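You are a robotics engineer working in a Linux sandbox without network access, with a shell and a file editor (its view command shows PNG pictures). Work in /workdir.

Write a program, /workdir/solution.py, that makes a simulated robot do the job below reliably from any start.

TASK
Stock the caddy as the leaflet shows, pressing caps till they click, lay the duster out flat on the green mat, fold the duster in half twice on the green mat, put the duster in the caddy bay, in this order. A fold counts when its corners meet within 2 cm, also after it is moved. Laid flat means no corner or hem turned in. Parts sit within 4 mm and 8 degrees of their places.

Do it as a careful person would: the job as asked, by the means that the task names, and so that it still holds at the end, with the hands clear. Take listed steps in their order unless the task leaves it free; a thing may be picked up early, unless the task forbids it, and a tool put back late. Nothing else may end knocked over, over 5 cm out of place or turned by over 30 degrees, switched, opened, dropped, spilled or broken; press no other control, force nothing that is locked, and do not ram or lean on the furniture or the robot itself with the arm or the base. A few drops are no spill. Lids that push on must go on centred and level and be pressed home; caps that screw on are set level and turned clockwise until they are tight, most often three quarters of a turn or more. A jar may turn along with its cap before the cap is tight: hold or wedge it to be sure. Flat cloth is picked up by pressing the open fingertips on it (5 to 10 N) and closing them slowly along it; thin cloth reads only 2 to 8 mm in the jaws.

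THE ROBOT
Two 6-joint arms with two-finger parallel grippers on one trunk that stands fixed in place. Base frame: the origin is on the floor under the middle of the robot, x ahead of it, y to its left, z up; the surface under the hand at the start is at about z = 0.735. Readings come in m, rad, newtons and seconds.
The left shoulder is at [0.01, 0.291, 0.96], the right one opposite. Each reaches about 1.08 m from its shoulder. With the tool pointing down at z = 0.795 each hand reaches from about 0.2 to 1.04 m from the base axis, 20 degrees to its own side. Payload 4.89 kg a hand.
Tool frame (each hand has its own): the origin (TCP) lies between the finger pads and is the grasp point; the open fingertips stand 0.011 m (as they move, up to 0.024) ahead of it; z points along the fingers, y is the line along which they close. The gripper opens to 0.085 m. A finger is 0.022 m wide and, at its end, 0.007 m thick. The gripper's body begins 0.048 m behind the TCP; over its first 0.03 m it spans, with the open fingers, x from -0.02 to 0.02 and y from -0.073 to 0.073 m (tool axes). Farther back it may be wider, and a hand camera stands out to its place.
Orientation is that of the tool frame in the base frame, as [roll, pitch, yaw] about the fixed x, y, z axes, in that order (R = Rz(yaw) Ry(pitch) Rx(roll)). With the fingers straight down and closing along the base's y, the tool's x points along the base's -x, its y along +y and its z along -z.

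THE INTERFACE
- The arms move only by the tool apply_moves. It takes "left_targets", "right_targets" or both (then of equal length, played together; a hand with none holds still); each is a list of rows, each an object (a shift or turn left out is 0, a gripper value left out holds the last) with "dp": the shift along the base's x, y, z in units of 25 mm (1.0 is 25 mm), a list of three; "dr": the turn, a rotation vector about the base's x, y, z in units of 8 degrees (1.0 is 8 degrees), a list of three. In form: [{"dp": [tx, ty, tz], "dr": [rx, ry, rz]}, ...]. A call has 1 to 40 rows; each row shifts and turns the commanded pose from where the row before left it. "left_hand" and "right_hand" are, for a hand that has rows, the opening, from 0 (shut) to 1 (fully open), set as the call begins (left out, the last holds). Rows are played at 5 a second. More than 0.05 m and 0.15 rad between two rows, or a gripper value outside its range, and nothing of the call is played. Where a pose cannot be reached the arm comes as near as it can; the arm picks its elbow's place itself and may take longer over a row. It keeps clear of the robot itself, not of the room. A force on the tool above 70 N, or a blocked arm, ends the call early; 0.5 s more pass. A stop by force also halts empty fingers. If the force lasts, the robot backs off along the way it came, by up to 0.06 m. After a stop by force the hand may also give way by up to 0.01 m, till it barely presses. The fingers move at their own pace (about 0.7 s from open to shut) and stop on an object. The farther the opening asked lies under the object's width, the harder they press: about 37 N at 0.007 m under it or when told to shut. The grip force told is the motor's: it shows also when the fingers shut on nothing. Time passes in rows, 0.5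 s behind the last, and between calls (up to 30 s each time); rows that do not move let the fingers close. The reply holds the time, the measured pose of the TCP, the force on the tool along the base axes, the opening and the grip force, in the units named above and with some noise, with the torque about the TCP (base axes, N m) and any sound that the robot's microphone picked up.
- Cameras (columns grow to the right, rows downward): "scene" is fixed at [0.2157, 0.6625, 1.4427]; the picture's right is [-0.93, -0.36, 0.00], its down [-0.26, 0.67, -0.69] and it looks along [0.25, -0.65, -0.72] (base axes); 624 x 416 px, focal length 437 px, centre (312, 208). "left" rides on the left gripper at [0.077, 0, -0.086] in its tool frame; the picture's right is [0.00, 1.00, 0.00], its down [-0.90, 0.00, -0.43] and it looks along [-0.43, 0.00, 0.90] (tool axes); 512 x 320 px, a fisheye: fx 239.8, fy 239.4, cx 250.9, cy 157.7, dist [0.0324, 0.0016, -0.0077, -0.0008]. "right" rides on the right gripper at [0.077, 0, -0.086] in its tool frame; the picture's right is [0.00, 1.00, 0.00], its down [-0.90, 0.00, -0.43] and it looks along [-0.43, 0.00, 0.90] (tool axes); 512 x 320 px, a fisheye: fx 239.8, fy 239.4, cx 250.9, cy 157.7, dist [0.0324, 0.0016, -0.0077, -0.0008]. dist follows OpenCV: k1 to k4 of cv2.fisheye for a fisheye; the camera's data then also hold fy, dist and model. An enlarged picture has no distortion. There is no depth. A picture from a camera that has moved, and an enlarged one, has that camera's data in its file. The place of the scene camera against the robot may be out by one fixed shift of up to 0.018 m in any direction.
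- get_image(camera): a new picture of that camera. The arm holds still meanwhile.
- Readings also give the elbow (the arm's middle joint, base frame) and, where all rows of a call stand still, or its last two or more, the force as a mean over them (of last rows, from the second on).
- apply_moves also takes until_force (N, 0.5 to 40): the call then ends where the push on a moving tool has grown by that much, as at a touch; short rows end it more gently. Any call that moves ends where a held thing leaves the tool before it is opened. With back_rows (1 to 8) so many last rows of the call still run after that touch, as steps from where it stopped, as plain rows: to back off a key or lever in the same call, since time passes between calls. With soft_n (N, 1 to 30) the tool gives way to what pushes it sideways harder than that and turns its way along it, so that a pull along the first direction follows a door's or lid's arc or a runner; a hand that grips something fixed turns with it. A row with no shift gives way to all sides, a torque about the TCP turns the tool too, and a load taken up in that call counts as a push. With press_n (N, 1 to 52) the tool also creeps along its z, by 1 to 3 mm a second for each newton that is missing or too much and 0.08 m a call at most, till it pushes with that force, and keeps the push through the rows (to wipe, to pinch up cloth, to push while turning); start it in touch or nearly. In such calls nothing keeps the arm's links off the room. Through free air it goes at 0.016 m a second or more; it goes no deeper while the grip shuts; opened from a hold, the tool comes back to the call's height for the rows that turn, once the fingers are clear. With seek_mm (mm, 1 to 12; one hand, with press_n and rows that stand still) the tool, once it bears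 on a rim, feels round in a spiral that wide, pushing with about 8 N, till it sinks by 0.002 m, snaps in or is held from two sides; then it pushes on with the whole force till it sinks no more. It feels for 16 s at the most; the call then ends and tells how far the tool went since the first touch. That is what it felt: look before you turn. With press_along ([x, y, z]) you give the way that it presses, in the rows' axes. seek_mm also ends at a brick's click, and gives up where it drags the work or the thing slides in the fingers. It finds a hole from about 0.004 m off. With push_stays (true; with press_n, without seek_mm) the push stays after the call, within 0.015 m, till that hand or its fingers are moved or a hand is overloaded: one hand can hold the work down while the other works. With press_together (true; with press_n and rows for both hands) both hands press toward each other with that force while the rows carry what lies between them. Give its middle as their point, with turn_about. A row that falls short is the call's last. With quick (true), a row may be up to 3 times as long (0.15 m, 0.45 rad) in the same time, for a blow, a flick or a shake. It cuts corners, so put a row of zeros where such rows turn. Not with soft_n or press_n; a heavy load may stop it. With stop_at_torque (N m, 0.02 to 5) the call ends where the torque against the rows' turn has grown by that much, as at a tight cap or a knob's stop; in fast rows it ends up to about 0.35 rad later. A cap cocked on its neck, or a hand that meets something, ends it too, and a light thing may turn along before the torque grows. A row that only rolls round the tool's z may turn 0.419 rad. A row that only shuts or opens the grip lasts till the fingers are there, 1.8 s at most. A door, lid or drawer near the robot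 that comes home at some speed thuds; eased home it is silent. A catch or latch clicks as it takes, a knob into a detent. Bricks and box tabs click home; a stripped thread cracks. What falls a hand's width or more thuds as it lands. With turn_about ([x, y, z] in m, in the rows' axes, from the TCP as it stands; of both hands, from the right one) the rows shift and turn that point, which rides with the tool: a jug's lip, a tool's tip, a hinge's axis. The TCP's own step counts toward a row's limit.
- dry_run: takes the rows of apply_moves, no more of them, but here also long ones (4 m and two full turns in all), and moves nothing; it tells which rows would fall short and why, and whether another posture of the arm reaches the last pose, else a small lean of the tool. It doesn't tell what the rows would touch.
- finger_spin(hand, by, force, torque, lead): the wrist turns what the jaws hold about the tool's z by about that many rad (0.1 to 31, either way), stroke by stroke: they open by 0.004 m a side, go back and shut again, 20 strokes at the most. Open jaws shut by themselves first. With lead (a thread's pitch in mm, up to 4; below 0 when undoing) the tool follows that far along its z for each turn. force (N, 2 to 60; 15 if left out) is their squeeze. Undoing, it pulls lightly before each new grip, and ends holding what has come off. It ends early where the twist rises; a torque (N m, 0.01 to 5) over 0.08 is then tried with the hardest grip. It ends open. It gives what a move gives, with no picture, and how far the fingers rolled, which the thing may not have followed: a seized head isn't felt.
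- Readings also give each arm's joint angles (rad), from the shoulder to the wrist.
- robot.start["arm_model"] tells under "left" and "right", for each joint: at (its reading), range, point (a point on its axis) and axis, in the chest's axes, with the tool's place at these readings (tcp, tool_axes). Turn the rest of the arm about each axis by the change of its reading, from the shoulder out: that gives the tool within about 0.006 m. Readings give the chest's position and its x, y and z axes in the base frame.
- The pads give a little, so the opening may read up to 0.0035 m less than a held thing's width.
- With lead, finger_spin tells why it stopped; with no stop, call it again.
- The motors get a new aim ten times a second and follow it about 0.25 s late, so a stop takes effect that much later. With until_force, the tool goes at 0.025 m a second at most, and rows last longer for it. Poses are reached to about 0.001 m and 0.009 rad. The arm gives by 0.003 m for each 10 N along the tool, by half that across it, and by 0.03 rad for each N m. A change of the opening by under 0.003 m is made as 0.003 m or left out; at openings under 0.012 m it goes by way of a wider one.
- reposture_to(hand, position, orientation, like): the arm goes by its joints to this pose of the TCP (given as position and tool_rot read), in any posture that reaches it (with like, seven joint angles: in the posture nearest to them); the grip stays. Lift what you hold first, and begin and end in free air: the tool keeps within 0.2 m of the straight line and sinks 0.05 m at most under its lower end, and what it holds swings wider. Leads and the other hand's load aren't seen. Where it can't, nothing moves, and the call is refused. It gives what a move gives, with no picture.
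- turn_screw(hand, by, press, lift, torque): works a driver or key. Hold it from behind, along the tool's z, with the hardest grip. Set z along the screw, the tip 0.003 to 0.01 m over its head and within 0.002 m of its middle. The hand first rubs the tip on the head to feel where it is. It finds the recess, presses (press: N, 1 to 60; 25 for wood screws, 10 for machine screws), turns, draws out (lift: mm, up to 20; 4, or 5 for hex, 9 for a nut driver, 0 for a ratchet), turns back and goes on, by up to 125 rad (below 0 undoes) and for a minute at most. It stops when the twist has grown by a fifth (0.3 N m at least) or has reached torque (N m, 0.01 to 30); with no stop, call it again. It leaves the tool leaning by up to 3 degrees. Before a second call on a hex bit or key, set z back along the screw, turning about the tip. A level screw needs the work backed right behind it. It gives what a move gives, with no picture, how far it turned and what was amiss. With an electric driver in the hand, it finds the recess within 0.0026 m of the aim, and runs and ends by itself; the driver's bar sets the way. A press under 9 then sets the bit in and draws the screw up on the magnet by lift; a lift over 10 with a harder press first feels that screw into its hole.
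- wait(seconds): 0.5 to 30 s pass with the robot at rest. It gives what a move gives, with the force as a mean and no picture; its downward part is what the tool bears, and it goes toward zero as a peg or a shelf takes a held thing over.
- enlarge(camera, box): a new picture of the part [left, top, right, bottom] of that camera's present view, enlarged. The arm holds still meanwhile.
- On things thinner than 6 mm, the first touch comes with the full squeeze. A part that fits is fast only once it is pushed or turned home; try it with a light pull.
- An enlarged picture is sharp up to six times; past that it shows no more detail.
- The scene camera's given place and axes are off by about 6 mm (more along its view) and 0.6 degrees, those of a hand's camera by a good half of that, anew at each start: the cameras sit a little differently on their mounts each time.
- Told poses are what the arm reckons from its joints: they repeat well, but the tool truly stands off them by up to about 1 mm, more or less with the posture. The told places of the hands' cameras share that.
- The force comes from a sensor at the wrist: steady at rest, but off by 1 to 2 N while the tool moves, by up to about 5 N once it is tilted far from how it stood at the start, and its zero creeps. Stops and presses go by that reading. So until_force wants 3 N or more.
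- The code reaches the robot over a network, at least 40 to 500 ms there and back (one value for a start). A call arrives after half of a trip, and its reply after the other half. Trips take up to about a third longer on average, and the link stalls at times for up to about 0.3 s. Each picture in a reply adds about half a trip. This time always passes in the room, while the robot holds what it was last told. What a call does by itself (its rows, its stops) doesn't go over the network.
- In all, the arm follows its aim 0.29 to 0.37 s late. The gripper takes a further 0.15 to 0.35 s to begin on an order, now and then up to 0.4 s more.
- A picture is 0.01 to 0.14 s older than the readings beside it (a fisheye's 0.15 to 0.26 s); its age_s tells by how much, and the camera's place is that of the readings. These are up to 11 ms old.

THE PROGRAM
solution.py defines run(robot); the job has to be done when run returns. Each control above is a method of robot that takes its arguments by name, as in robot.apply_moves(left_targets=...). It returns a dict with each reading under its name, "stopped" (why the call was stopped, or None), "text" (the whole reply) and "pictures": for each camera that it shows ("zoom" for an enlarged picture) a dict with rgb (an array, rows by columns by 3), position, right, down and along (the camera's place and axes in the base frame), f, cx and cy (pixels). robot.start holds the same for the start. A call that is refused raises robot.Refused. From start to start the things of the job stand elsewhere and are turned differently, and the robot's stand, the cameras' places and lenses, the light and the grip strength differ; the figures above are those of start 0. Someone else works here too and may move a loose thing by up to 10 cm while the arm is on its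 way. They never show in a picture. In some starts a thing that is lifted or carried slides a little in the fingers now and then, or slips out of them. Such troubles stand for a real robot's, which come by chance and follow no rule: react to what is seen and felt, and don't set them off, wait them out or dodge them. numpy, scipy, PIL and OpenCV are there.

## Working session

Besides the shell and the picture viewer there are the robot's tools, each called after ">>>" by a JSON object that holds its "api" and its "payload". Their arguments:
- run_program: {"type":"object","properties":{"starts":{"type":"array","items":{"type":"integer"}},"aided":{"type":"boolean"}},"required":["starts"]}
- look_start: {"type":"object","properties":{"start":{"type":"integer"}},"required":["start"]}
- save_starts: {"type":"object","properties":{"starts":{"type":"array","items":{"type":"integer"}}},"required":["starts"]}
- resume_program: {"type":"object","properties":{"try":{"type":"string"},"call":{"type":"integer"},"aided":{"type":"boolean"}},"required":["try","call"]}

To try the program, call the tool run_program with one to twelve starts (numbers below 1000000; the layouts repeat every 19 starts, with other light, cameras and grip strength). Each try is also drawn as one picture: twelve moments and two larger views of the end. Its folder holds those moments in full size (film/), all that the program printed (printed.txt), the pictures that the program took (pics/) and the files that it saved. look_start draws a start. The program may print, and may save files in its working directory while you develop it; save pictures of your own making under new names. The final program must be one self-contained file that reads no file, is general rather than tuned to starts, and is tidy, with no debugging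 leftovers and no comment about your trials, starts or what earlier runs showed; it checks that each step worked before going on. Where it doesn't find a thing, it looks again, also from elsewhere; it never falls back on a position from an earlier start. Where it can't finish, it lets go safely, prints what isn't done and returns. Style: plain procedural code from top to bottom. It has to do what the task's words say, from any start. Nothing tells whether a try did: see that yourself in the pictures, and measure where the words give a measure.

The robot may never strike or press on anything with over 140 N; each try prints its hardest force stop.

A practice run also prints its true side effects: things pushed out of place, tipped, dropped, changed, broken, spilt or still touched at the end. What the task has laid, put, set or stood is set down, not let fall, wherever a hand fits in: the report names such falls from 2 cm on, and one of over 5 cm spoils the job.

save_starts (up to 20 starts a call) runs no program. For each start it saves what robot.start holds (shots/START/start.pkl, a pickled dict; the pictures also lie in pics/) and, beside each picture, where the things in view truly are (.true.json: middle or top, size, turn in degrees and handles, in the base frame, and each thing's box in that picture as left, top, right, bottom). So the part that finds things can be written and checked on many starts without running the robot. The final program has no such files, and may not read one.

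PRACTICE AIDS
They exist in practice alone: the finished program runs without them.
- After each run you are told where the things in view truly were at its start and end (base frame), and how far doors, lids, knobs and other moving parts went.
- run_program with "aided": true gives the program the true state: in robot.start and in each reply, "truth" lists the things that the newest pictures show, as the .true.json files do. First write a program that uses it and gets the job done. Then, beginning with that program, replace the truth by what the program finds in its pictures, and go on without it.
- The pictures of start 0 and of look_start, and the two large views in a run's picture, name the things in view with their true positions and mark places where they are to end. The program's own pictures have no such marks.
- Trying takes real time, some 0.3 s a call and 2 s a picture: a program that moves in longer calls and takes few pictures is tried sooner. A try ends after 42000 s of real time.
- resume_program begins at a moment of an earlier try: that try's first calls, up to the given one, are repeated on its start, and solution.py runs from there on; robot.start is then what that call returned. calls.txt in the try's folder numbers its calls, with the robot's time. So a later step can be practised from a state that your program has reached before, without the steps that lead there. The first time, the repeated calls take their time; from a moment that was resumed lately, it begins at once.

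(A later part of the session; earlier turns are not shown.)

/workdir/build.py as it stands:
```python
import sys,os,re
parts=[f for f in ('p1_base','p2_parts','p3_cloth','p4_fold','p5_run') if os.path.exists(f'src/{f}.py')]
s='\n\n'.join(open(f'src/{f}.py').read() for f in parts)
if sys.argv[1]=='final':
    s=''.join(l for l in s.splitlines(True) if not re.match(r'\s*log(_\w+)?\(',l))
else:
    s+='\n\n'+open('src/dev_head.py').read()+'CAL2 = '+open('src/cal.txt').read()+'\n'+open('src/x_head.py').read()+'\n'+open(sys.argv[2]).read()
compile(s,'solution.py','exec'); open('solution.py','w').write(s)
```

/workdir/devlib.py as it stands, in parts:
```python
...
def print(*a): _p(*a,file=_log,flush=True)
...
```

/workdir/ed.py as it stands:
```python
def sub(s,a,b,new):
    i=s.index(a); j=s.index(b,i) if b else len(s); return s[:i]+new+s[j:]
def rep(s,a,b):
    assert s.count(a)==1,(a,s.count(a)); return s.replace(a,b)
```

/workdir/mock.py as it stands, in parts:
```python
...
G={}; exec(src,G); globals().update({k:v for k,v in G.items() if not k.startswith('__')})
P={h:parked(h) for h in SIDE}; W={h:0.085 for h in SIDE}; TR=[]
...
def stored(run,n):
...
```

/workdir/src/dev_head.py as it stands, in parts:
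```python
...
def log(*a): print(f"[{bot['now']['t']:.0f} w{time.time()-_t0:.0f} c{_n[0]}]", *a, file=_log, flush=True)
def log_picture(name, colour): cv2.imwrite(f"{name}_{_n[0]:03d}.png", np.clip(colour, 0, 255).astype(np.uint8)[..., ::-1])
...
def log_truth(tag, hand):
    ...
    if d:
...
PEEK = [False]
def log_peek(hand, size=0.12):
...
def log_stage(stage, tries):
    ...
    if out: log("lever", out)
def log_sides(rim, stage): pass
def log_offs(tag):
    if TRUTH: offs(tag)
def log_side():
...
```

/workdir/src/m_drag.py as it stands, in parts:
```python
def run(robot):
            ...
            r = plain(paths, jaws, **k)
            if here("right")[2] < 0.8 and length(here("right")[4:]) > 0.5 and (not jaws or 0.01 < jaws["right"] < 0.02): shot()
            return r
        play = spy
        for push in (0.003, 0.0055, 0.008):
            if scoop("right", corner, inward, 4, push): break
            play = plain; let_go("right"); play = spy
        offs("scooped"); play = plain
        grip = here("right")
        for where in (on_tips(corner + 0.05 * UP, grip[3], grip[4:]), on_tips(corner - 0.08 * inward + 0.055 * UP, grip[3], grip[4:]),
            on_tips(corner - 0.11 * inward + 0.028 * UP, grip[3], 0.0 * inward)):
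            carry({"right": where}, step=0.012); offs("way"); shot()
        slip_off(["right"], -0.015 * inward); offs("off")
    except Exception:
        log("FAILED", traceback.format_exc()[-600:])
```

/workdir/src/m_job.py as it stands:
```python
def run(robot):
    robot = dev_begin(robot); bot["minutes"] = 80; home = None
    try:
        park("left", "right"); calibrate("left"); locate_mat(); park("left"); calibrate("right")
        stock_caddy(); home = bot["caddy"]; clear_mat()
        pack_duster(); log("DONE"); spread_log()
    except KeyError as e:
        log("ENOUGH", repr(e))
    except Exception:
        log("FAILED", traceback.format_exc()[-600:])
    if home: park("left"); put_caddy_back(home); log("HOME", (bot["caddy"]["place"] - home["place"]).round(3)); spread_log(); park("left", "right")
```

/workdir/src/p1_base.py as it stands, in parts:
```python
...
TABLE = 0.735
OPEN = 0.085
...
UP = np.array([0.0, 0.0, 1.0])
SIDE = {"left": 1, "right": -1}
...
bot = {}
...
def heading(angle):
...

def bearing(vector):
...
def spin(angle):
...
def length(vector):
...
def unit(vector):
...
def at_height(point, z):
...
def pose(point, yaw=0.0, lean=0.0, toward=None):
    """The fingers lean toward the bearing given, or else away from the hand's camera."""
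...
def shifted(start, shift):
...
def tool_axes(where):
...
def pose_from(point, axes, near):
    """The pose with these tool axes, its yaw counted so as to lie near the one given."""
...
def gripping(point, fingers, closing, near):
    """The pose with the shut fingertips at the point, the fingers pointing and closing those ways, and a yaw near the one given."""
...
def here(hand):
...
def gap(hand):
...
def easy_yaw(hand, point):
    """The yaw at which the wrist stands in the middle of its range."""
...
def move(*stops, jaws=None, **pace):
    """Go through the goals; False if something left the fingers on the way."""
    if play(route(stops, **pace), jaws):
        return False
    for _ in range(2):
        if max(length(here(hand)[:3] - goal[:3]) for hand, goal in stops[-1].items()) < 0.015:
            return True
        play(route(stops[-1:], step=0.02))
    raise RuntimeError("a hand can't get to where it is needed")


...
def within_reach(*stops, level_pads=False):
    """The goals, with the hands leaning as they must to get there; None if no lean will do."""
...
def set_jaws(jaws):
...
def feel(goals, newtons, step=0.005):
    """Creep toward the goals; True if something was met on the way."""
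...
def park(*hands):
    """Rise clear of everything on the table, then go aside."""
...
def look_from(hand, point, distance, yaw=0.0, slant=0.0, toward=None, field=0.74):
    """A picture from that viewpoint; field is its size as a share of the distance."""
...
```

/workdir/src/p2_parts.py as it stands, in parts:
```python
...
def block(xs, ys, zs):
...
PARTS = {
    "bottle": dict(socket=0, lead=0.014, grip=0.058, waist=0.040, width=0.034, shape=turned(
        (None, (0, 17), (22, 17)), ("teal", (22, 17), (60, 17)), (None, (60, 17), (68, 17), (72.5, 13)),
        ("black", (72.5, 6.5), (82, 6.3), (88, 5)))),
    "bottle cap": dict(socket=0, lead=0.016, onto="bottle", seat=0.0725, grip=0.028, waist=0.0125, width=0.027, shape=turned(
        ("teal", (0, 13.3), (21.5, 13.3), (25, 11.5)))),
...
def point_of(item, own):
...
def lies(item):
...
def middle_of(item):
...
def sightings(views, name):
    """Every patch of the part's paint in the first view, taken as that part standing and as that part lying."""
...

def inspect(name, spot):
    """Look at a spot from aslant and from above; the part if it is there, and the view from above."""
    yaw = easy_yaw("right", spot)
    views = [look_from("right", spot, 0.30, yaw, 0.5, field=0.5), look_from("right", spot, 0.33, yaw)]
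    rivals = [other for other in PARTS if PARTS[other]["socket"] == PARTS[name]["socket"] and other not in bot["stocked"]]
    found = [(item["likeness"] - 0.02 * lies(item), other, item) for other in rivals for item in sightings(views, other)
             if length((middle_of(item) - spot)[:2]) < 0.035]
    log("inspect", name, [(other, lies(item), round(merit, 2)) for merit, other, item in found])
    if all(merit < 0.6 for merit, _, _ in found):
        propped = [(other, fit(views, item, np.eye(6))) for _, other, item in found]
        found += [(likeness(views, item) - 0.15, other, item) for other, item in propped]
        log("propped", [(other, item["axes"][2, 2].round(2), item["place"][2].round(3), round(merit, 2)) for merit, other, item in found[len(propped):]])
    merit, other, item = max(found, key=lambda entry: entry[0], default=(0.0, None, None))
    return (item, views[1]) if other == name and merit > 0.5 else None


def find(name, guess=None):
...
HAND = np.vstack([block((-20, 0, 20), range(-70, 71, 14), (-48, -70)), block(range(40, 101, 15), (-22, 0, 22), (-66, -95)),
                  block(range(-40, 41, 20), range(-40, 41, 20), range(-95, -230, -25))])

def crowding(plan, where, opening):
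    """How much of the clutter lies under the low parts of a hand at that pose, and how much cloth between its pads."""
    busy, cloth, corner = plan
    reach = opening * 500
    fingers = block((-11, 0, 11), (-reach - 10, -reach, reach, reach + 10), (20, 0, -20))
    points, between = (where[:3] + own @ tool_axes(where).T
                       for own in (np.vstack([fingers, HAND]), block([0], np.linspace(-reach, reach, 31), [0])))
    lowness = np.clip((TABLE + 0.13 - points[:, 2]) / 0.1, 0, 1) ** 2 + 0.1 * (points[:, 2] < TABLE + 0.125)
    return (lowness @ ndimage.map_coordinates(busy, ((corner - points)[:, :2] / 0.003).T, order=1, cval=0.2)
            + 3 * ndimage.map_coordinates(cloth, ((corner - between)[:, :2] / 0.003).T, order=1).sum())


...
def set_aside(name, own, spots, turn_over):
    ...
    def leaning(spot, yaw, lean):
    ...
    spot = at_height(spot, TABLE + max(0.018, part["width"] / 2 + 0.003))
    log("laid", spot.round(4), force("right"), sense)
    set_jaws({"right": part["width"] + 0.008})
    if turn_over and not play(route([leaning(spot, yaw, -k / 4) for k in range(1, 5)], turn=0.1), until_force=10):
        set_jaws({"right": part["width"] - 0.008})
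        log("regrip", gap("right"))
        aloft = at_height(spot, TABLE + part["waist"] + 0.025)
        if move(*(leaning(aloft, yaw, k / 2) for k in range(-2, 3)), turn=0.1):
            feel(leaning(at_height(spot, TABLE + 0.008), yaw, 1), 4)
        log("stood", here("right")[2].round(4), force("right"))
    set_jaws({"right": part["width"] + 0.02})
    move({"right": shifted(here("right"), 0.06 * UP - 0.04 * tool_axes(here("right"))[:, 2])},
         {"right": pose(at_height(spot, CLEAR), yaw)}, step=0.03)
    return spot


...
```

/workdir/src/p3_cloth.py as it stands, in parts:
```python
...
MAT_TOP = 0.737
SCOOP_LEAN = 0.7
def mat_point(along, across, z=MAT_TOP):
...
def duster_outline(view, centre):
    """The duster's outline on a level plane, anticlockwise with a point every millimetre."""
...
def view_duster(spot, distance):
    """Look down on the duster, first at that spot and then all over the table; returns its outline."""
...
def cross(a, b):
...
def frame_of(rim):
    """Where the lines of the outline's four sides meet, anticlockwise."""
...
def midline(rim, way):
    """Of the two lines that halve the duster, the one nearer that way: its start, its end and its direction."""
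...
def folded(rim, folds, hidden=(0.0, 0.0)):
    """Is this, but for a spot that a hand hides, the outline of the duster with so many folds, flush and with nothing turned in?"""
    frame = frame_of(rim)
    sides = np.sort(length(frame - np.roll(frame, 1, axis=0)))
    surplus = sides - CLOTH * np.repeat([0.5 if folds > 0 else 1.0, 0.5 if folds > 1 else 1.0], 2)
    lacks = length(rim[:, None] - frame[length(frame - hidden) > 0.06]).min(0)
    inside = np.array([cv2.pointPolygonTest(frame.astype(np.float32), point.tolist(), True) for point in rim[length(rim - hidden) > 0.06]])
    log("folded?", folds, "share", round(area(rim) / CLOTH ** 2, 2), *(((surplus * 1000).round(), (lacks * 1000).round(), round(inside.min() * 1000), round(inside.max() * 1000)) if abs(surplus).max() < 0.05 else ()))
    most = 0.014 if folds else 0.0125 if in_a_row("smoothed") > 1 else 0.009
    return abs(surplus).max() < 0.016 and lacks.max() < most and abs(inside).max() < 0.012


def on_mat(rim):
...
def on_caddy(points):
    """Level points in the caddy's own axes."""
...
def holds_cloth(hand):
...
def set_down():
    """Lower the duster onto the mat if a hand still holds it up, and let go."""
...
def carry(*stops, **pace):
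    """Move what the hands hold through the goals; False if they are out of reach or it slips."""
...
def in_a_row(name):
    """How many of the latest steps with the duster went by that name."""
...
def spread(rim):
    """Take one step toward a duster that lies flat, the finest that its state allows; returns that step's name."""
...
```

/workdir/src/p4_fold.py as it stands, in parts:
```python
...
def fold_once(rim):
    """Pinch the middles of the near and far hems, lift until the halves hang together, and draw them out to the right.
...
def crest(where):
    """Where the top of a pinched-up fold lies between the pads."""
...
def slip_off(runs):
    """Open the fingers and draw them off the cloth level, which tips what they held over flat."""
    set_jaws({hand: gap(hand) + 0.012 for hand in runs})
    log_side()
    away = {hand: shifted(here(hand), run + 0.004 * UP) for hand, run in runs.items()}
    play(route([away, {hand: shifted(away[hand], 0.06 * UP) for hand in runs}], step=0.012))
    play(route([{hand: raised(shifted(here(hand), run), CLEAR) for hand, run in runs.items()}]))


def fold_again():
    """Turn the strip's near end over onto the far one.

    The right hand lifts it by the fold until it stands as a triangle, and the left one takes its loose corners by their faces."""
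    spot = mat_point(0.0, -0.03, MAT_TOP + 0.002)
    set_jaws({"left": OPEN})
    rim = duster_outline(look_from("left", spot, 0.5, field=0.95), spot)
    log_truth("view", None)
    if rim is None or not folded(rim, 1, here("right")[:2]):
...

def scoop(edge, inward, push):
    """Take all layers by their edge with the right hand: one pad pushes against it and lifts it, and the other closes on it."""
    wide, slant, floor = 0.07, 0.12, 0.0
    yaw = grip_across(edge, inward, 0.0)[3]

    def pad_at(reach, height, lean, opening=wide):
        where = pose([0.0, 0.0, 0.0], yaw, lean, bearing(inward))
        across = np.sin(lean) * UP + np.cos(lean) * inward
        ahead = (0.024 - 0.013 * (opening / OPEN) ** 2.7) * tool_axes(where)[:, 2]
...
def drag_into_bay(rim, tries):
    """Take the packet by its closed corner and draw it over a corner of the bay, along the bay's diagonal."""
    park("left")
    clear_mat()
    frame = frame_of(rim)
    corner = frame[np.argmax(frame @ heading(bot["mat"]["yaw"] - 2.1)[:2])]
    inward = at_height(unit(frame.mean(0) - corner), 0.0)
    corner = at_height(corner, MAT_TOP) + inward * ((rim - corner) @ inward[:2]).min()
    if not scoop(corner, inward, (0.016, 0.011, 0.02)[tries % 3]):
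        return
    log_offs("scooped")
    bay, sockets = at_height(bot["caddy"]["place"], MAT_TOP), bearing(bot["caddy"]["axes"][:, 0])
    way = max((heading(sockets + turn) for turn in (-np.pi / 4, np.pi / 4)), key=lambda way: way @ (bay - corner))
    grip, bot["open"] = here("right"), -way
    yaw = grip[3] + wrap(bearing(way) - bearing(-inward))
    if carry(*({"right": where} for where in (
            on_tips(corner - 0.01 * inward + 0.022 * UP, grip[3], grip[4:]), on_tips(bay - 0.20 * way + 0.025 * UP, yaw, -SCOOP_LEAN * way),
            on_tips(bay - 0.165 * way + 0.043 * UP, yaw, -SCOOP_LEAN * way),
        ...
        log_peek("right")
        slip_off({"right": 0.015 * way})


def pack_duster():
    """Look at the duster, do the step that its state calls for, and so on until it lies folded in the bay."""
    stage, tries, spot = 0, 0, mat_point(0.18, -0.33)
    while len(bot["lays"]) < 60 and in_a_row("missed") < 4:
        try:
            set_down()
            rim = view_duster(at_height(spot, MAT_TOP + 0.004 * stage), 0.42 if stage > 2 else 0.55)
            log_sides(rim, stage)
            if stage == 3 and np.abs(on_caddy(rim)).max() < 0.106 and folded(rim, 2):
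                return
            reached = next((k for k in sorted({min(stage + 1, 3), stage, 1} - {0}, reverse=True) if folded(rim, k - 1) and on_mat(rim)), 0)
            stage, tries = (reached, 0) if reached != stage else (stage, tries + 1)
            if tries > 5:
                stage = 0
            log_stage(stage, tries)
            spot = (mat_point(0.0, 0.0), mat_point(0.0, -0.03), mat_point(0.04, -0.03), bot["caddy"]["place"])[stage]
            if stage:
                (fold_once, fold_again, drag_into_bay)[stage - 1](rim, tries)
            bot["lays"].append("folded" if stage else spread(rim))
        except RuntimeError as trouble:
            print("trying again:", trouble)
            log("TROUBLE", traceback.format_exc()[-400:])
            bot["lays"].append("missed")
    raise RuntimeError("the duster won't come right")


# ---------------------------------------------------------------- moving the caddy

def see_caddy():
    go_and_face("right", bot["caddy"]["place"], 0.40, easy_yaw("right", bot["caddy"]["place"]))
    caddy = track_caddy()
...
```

View /workdir/v/b.png

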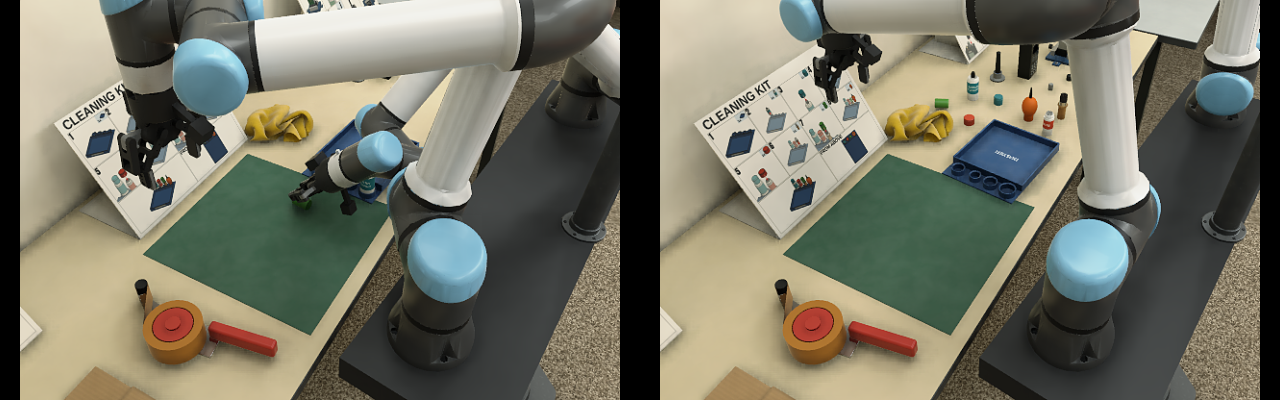

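```bash
cd /workdir && cp src/p2_parts.py old/p2_080.py && cp src/p4_fold.py old/p4_080.py && python3 - <<'E'
from ed import *
s=open('src/p2_parts.py').read()
s=sub(s,"def inspect(name, spot):","    if all(merit < 0.6",'''def inspect(name, spot):
    """Look at a spot from aslant and from above; the part if it is there, and the view from above."""
    yaw = easy_yaw("right", spot)
    rivals = [other for other in PARTS if PARTS[other]["socket"] == PARTS[name]["socket"] and other not in bot["stocked"]]

    def at_spot(views):
        return [(item["likeness"] - 0.02 * lies(item), other, item) for other in rivals for item in sightings(views, other)
                if length((middle_of(item) - spot)[:2]) < 0.035]

    for toward in (yaw, yaw + 1.6, yaw - 1.6):
        views = [look_from("right", spot, 0.30, yaw, 0.5, toward, 0.5), look_from("right", spot, 0.33, yaw)]
        found = at_spot(views)
        log("inspect", name, [(other, lies(item), round(merit, 2)) for merit, other, item in found])
        if any(merit > 0.7 for merit, _, _ in found) or all(merit < 0.8 for merit, _, _ in at_spot(views[1:])):
            break
''')
s=sub(s,"def crowding(plan","    lowness =",'''def forearm(where):
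    """Points along the underside of the right wrist and forearm, which hang low when the fingers lean outward."""
    wrist = where[:3] - 0.242 * tool_axes(where)[:, 2]
    outward = heading(easy_yaw("right", wrist))
    aside = np.cross(outward, UP)
    joint = wrist + 0.1 * unit(np.cross(tool_axes(where)[:, 2], aside))
    return joint + block((-30, 20), range(0, 161, 40), [-55]) @ np.array([outward, aside, UP])


def crowding(plan, where, opening):
    """How much of the clutter lies under the low parts of the right arm at that pose, and how much cloth between its pads."""
    busy, cloth, corner = plan
    reach = opening * 500
    fingers = block((-11, 0, 11), (-reach - 10, -reach, reach, reach + 10), (20, 0, -20))
    points, between = (where[:3] + own @ tool_axes(where).T
                       for own in (np.vstack([fingers, HAND]), block([0], np.linspace(-reach, reach, 31), [0])))
    points = np.vstack([points, forearm(where)])
''')
s=rep(s,'''            feel(leaning(at_height(spot, TABLE + 0.008), yaw, 1), 4)
''','''            for _ in range(2):
                if here("right")[2] > aloft[2]:
                    feel(leaning(at_height(spot, TABLE + 0.008), yaw, 1), 4)
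''')
open('src/p2_parts.py','w').write(s)

s=open('src/p4_fold.py').read()
s=rep(s,'''    log_side()
    away''','''    away''')
s=sub(s,"def fold_again():","def scoop(",'''def view_strip():
    """Look at the duster that is folded once; the middle of its fold, its axes and the places of both grips, or None if it lies badly."""
    spot = mat_point(0.0, -0.03, MAT_TOP + 0.002)
    set_jaws({"left": OPEN})
    rim = duster_outline(look_from("left", spot, 0.5, field=0.95), spot)
    log_truth("view", None)
    if rim is None or not folded(rim, 1, here("right")[:2]):
        return None
    axes = spin(bearing(midline(rim, heading(bot["mat"]["yaw"]))[2]))
    corners = sorted((at_height(corner, spot[2]) for corner in frame_of(rim)), key=lambda corner: corner @ axes[:, 1])
    pivot = np.mean(corners[:2], axis=0)
    near, far = sorted((corners[2:] - pivot) @ axes, key=lambda corner: corner[0])
    log("strip", (near * 1000).round(), (far * 1000).round(), ((crest(here("right")) - pivot) @ axes * 1000).round())
    return {"place": pivot, "axes": axes, "near": near, "far": far, "radius": (pivot - crest(here("right"))) @ axes[:, 0]}


def flap_turn(angle, roll):
    """A turn of the strip's near end, in the strip's axes, about a line at that angle to its fold."""
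    return Rotation.from_rotvec(-roll * heading(-angle))


def at_fold(strip, angle, roll, lift=0.0, place=None):
    """The right hand's goal as it goes with the near end: lifted by so much, or else at that place over the strip."""
    spoke, hemward, _ = flap_turn(angle, roll).apply(np.diag([-1.0, 1.0, 1.0]))
    liked = unit(np.array([0.0, 1.0, -1.0]))
    fingers = unit(liked - 0.6 * (liked @ spoke) * spoke)
    tips = 0.02 * hemward + (place or strip["radius"] * spoke + lift * UP)
    return {"right": gripping(point_of(strip, tips), *[fingers, unit(np.cross(spoke, fingers))] @ strip["axes"].T, np.pi / 2)}


def at_hem(strip, angle, roll, lift=0.0, place=None):
    """The same for the left hand, which holds the two loose corners."""
    turn = flap_turn(angle, roll)
    tips = place or turn.apply(strip["near"] + [0.014, -0.038, 0.0]) + lift * UP
    return {"left": gripping(point_of(strip, tips), *turn.apply([heading(0.39), UP]) @ strip["axes"].T, -1.0)}


def take_loose_corners(strip):
    """The right hand lifts the near end until it stands as a taut triangle, and the left one takes both its layers by their faces."""
    if not carry(*(at_fold(strip, np.pi / 4, roll, 0.018 * np.sin(roll)) for roll in np.linspace(0.4, np.pi / 2, 4)), step=0.012):
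        return False
    log_truth("stood", "right")
    grip = shifted(at_hem(strip, np.pi / 4, np.pi / 2)["left"], strip["axes"] @ [-0.003, -0.003, 0.0])
    course = (-0.03, 0.1), (-0.03, 0.0), (0.005, -0.009), (0.001, -0.008), (0.0, -0.004), (0.0, 0.0)
    stops = within_reach(*({"left": shifted(grip, dip * tool_axes(grip)[:, 2] + rise * UP)} for dip, rise in course), level_pads=True)
    if not stops:
        return False
    move(stops[0], jaws={"left": 0.06})
    move(*stops[1:3], step=0.015)
    log_peek("left")
    for stop, opening in zip(stops[3:], (0.036, 0.024, 0.013)):
        move(stop, jaws={"left": opening})
    set_jaws({"left": 0.0})
    log("straddled", gap("left"), gap("right"))
    log_truth("straddled", "left")
    return holds_cloth("left")


def fold_again():
    """Lay the strip's near end over onto the far one, on a path that leaves it hanging slack so that the fold comes in the middle."""
    strip = view_strip()
    if not strip or not take_loose_corners(strip):
        return False
    stops = [at_fold(strip, angle, np.pi / 2, lift) | at_hem(strip, angle, np.pi / 2, 0.008)
             for angle, lift in ((0.95, 0.014), (1.25, 0.011))]
    for roll, run, height in ((1.67, 0.035, 0.139), (2.02, 0.375, 0.109), (2.4, 0.70, 0.064), (2.8, 0.93, 0.029), (3.0, 1.0, 0.0165)):
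        stops.append(at_fold(strip, np.pi / 2, roll, place=(run * (strip["radius"] - 0.005), 0.0, height * strip["radius"] / 0.131))
                     | at_hem(strip, np.pi / 2, min(roll, 2.25), place=(run * (strip["far"][0] - 0.019), strip["far"][1] - 0.033, 1.03 * height)))
    if not carry(*stops, step=0.012):
        return False
    log_truth("placed", "left")
    log_peek("left", 0.18)
    slip_off({"left": strip["axes"] @ [0.012, 0.02, 0.0], "right": strip["axes"] @ [0.0, -0.035, 0.0]})
    return True


''')
s=rep(s,'grip, bot["open"] = here("right"), -way','grip = here("right")')
s=s.replace('yaw, -SCOOP_LEAN * way)','yaw, -0.6 * way)')
s=sub(s,"def pack_duster():","# ---------------------------------------------------------------- moving the caddy",'''def pack_duster():
    """Look at the duster, do the step that its state calls for, and so on until it lies folded in the bay."""
    spot, packet, drags = mat_point(0.18, -0.33), False, 0
    while len(bot["lays"]) < 80 and in_a_row("missed") < 4:
        try:
            set_down()
            rim = view_duster(at_height(spot, MAT_TOP + 0.008 * packet), 0.42 if packet else 0.55)
            log_sides(rim, packet)
            packet = packet and folded(rim, 2) and drags < 7
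            if packet and np.abs(on_caddy(rim)).max() < 0.106:
                return
            log_stage(int(packet), drags)
            if packet and on_mat(rim):
                step, spot, drags = "dragged", bot["caddy"]["place"], drags + 1
                drag_into_bay(rim, drags - 1)
            elif folded(rim, 0) and on_mat(rim):
                step, spot, drags = "folded", mat_point(0.04, -0.03), 0
                packet = fold_once(rim) and fold_again()
            else:
                spot, packet = mat_point(0.0, 0.0), False
                step = spread(rim)
        except RuntimeError as trouble:
            print("trying again:", trouble)
            log("TROUBLE", traceback.format_exc()[-400:])
            step = "missed"
        bot["lays"].append(step)
    raise RuntimeError("the duster won't come right")


''')
open('src/p4_fold.py','w').write(s)
E
cat mock.py; cat steps.sh; cat mkcal.py; cat src/m_two.py
```

```text
# flow check of solution.py with a stub robot (no physics)
import os,sys,pickle,numpy as np,cv2
os.makedirs('/tmp/mk/000_start0',exist_ok=True); src=open('/workdir/solution.py').read(); os.chdir('/tmp/mk/000_start0')
if os.path.exists('log.txt'): os.remove('log.txt')
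G={}; exec(src,G); globals().update({k:v for k,v in G.items() if not k.startswith('__')})
P={h:parked(h) for h in SIDE}; W={h:0.085 for h in SIDE}; TR=[]
def _play(paths,jaws=None,**o):
    for h,p in paths.items():
        for r in rows_through(P[h],p): assert np.linalg.norm(r['dp'])*.025<=.0501 and np.linalg.norm(r['dr'])*np.radians(8)<=.1501,(h,r)
        P[h]=np.array(p[-1] if 'until_force' not in o else p[len(p)*2//3])
    for h,w in (jaws or {}).items(): W[h]=max(w,0.0024)
    TR.append((paths,jaws,o))
G.update(play=_play,here=lambda h:P[h].copy(),gap=lambda h:W[h],force=lambda h:np.zeros(3),short_hands=lambda *s:[])
bot.update(now={'t':0},lays=[],stocked=[],mat=dict(middle=np.array([.53,.2,.737]),centre=np.array([.52,.18,.737]),yaw=0.),caddy=thing(CADDY,[.45,-.24,.735],spin(-1)))
def stored(run,n):
    d=pickle.load(open(f'/workdir/runs/{run}/views/{n:03d}.pkl','rb')); d['rgb']=cv2.imdecode(d['png'],1)
    h=min(SIDE,key=lambda h:np.linalg.norm(d['now'][h+'_position']-np.array(d['position'])))
    d['colour']=d['rgb'].astype(np.float32)*d['balance'][h]; return corrected(d,d['mount'][h])
#!/bin/bash
# steps.sh RUNPREFIX : one line per start with the duster steps
for d in runs/$1*; do echo -n "${d##*start}: "; python3 - $d <<'P'
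import sys,re
out=[];share=''
for l in open(sys.argv[1]+'/log.txt'):
    m=re.match(r'\[(\d+) w(\d+) c(\d+)\] (.*)',l)
    if not m: continue
    t=re.sub(r'np\.float64\(([^)]*)\)',r'\1',m[4]); w=t.split(); last=m
    if t.startswith('folded?'): share=w[3].lstrip('0')
    elif w[0]=='STAGE': out.append(f"|c{m[3]} {share} S{w[1]}")
    elif w[0]=='pinched': out.append('p'+','.join(str(round(float(x)*1e4)) for x in re.findall(r'\[([0-9., ]+)\]',t)[0].split(',')))
    elif w[0]=='HELD': out.append(('L' if w[2]=='True' else 'T')+w[3].lstrip('0')+'@'+m[3])
    elif w[0]=='straddled': out.append('str'+str(round(float(w[1])*1e4)))
    elif w[0]=='span': out.append('sp'+w[1][2:])
    elif w[0]=='edge': out.append(w[2])
    elif w[0]=='corner': out.append(w[3][0]+str(round(float(w[2])*1e3)))
    elif w[0]=='scooped': out.append('s'+w[1][0].upper()+str(round(float(w[-1])*1e4)))
    elif w[0] in('STOP','TROUBLE','DONE','FAILED'): out.append(w[0]+m[3])
    elif w[0]=='SPREAD': out.append('SPREAD'+w[1])
print(' '.join(out),f"t{last[1]} w{int(last[2])//60}m")
P
done
# mkcal.py RUNPREFIX... : calibration and mat of those runs' starts, for resumes
import sys,glob,pickle,re,os,numpy as np
C=eval(open('src/cal.txt').read()) if os.path.exists('src/cal.txt') else {}
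for p in sys.argv[1:]:
  for d in glob.glob(f'runs/{p}*'):
    v=pickle.load(open(sorted(glob.glob(d+'/views/*.pkl'),key=os.path.getmtime)[-1],'rb'))
    l=[l for l in open(d+'/log.txt') if '] mat [' in l][-1]; n=[float(x) for x in re.findall(r'-?\d+\.?\d*',l.split('mat')[1])]
    C[int(d.split('start')[-1])]=({h:v['mount'][h].round(5).tolist() for h in v['mount']},{h:[round(float(x),3) for x in v['balance'][h]] for h in v['mount']},n[:2],n[-1])
open('src/cal.txt','w').write(repr(C)); print(sorted(C))
def run(robot):
    try:
        if robot.start.get("t", 1) > 0:
            robot = setup(robot); PEEK[0] = False; set_down()
            rim = view_duster(mat_point(0.0, -0.03), 0.55); spread_log("before"); folded(rim, 1)
            fold_again(rim, 0); set_down()
            rim = view_duster(mat_point(0.04, -0.03, MAT_TOP + 0.008), 0.55); spread_log("after"); folded(rim, 2)
            return
            drag_into_bay(rim, 0); set_down()
            rim = view_duster(at_height(bot["caddy"]["place"], MAT_TOP + 0.012), 0.42); spread_log("bay"); folded(rim, 2)
        else:
            robot = dev_begin(robot); bot["minutes"] = 62
            park("left", "right"); calibrate("left"); locate_mat(); park("left"); calibrate("right"); clear_mat()
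            pack_duster(); log("DONE"); spread_log()
    except KeyError as e:
        log("ENOUGH", repr(e))
    except Exception:
        log("FAILED", traceback.format_exc()[-600:])
```

```bash
cd /workdir && python3 - <<'E'
from ed import *
s=open('src/dev_head.py').read()
s=s[:s.index('X = {')]
s=rep(s,"def log_sides(rim, stage): pass\n",'''def log_sides(rim, packet):
    if not packet: return
    log_offs("packet"); park("right"); mid = rim.mean(0)
    log_picture("diag", np.rot90(look_from("left", at_height(mid, 0.745), 0.33, -2.2, 0.62, field=0.7)["rgb"], 2))
''')
open('src/dev_head.py','w').write(s)
s=open('src/m_job.py').read()
s=rep(s,'bot["minutes"] = 80;','bot["minutes"] = 100; PEEK[0] = True;')
open('src/m_job.py','w').write(s)
E
python3 build.py dev src/m_job.py && cat > /tmp/t.py <<'E'
import sys; sys.path.insert(0,'/workdir')
from mock import *
import mock
v=stored('080_start40',8)
bot['mat']=dict(middle=np.array([.515,.222,.737]),centre=np.array([.52,.192,.737]),yaw=0.087)
n=v['now']; P['right']=pose_from(n['right_position'],Rotation.from_euler('xyz',n['right_tool_rot']).as_matrix(),3.1); W['right']=0.0023
G['look_from']=lambda *a,**k:v
print(G['fold_again']())
for paths,j,o in TR: print({h:p[-1].round(3).tolist() for h,p in paths.items()},len(next(iter(paths.values()))),j)
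print(open('log.txt').read())
for k in (21,29):
    n=stored('080_start40',k)['now']; print([pose_from(n[h+'_position'],Rotation.from_euler('xyz',n[h+'_tool_rot']).as_matrix(),0).round(3).tolist() for h in SIDE])
print(forearm(pose([0.54,-0.5371,1.0336])).round(3)[[0,4,5,9]], forearm(pose([0.47,0.24,0.764],0,0.785)).round(3)[[0,4,5,9]])
E
python3 /tmp/t.py
```

```text
True
{'left': [0.46, 0.58, 1.1, 0.0, 0.0, 0.0]} 2 {'left': 0.085}
{'right': [0.452, 0.138, 0.848, 2.213, -0.13, 0.852]} 13 None
{'left': [0.377, 0.21, 0.91, -0.692, 0.304, -0.252]} 10 {'left': 0.06}
{'left': [0.388, 0.201, 0.769, -0.692, 0.304, -0.252]} 10 None
{'left': [0.387, 0.202, 0.774, -0.692, 0.304, -0.252]} 1 {'left': 0.036}
{'left': [0.386, 0.203, 0.779, -0.692, 0.304, -0.252]} 1 {'left': 0.024}
{'left': [0.386, 0.203, 0.783, -0.692, 0.304, -0.252]} 1 {'left': 0.013}
{'left': [0.386, 0.203, 0.783, -0.692, 0.304, -0.252]} 2 {'left': 0.0}
{'right': [0.649, 0.104, 0.772, 0.169, -0.008, 0.793], 'left': [0.66, 0.209, 0.773, -1.617, -0.679, 0.359]} 36 None
{'left': [0.66, 0.209, 0.773, -1.617, -0.679, 0.359], 'right': [0.649, 0.104, 0.772, 0.169, -0.008, 0.793]} 2 {'left': 0.0144, 'right': 0.0143}
{'left': [0.671, 0.23, 0.837, -1.617, -0.679, 0.359], 'right': [0.652, 0.069, 0.836, 0.169, -0.008, 0.793]} 9 None
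{'left': [0.681, 0.251, 0.93, -1.617, -0.679, 0.359], 'right': [0.655, 0.034, 0.93, 0.169, -0.008, 0.793]} 3 None
[0 w0 c0] folded? 1 share 0.49 [-5.  2. -0.  2.] [6. 0. 5.] -2 4
[0 w0 c0] strip [-151.  145.    0.] [147. 148.   0.] [-127.    1.   23.]
[0 w0 c0] straddled 0.0024 0.0023

[[0.387, 0.202, 0.783, -0.692, 0.309, -0.254], [0.451, 0.138, 0.848, 2.211, -0.124, 0.853]]
[[0.663, 0.205, 0.773, -1.62, -0.681, 0.358], [0.648, 0.104, 0.772, 0.166, -0.004, 0.795]]
[[ 0.426 -0.474  1.221]
 [ 0.349 -0.614  1.221]
 [ 0.47  -0.498  1.221]
 [ 0.393 -0.638  1.221]] [[0.238 0.137 0.835]
 [0.376 0.056 0.835]
 [0.264 0.18  0.835]
 [0.402 0.099 0.835]]
```

```bash
cd /workdir && python3 - <<'E'
from ed import *
s=open('src/p4_fold.py').read()
s=rep(s,'(strip["far"][0] - 0.019), strip["far"][1] - 0.033','(strip["far"][0] - 0.018), strip["far"][1] - 0.0355')
open('src/p4_fold.py','w').write(s)
s=open('src/p3_cloth.py').read()
s=rep(s,'''    return abs(surplus).max() < 0.016 and lacks''','''    return -0.016 - 0.003 * folds < surplus.min() and surplus.max() < 0.016 and lacks''')
open('src/p3_cloth.py','w').write(s)
E
python3 build.py dev src/m_job.py
```

```text
(no output)
```

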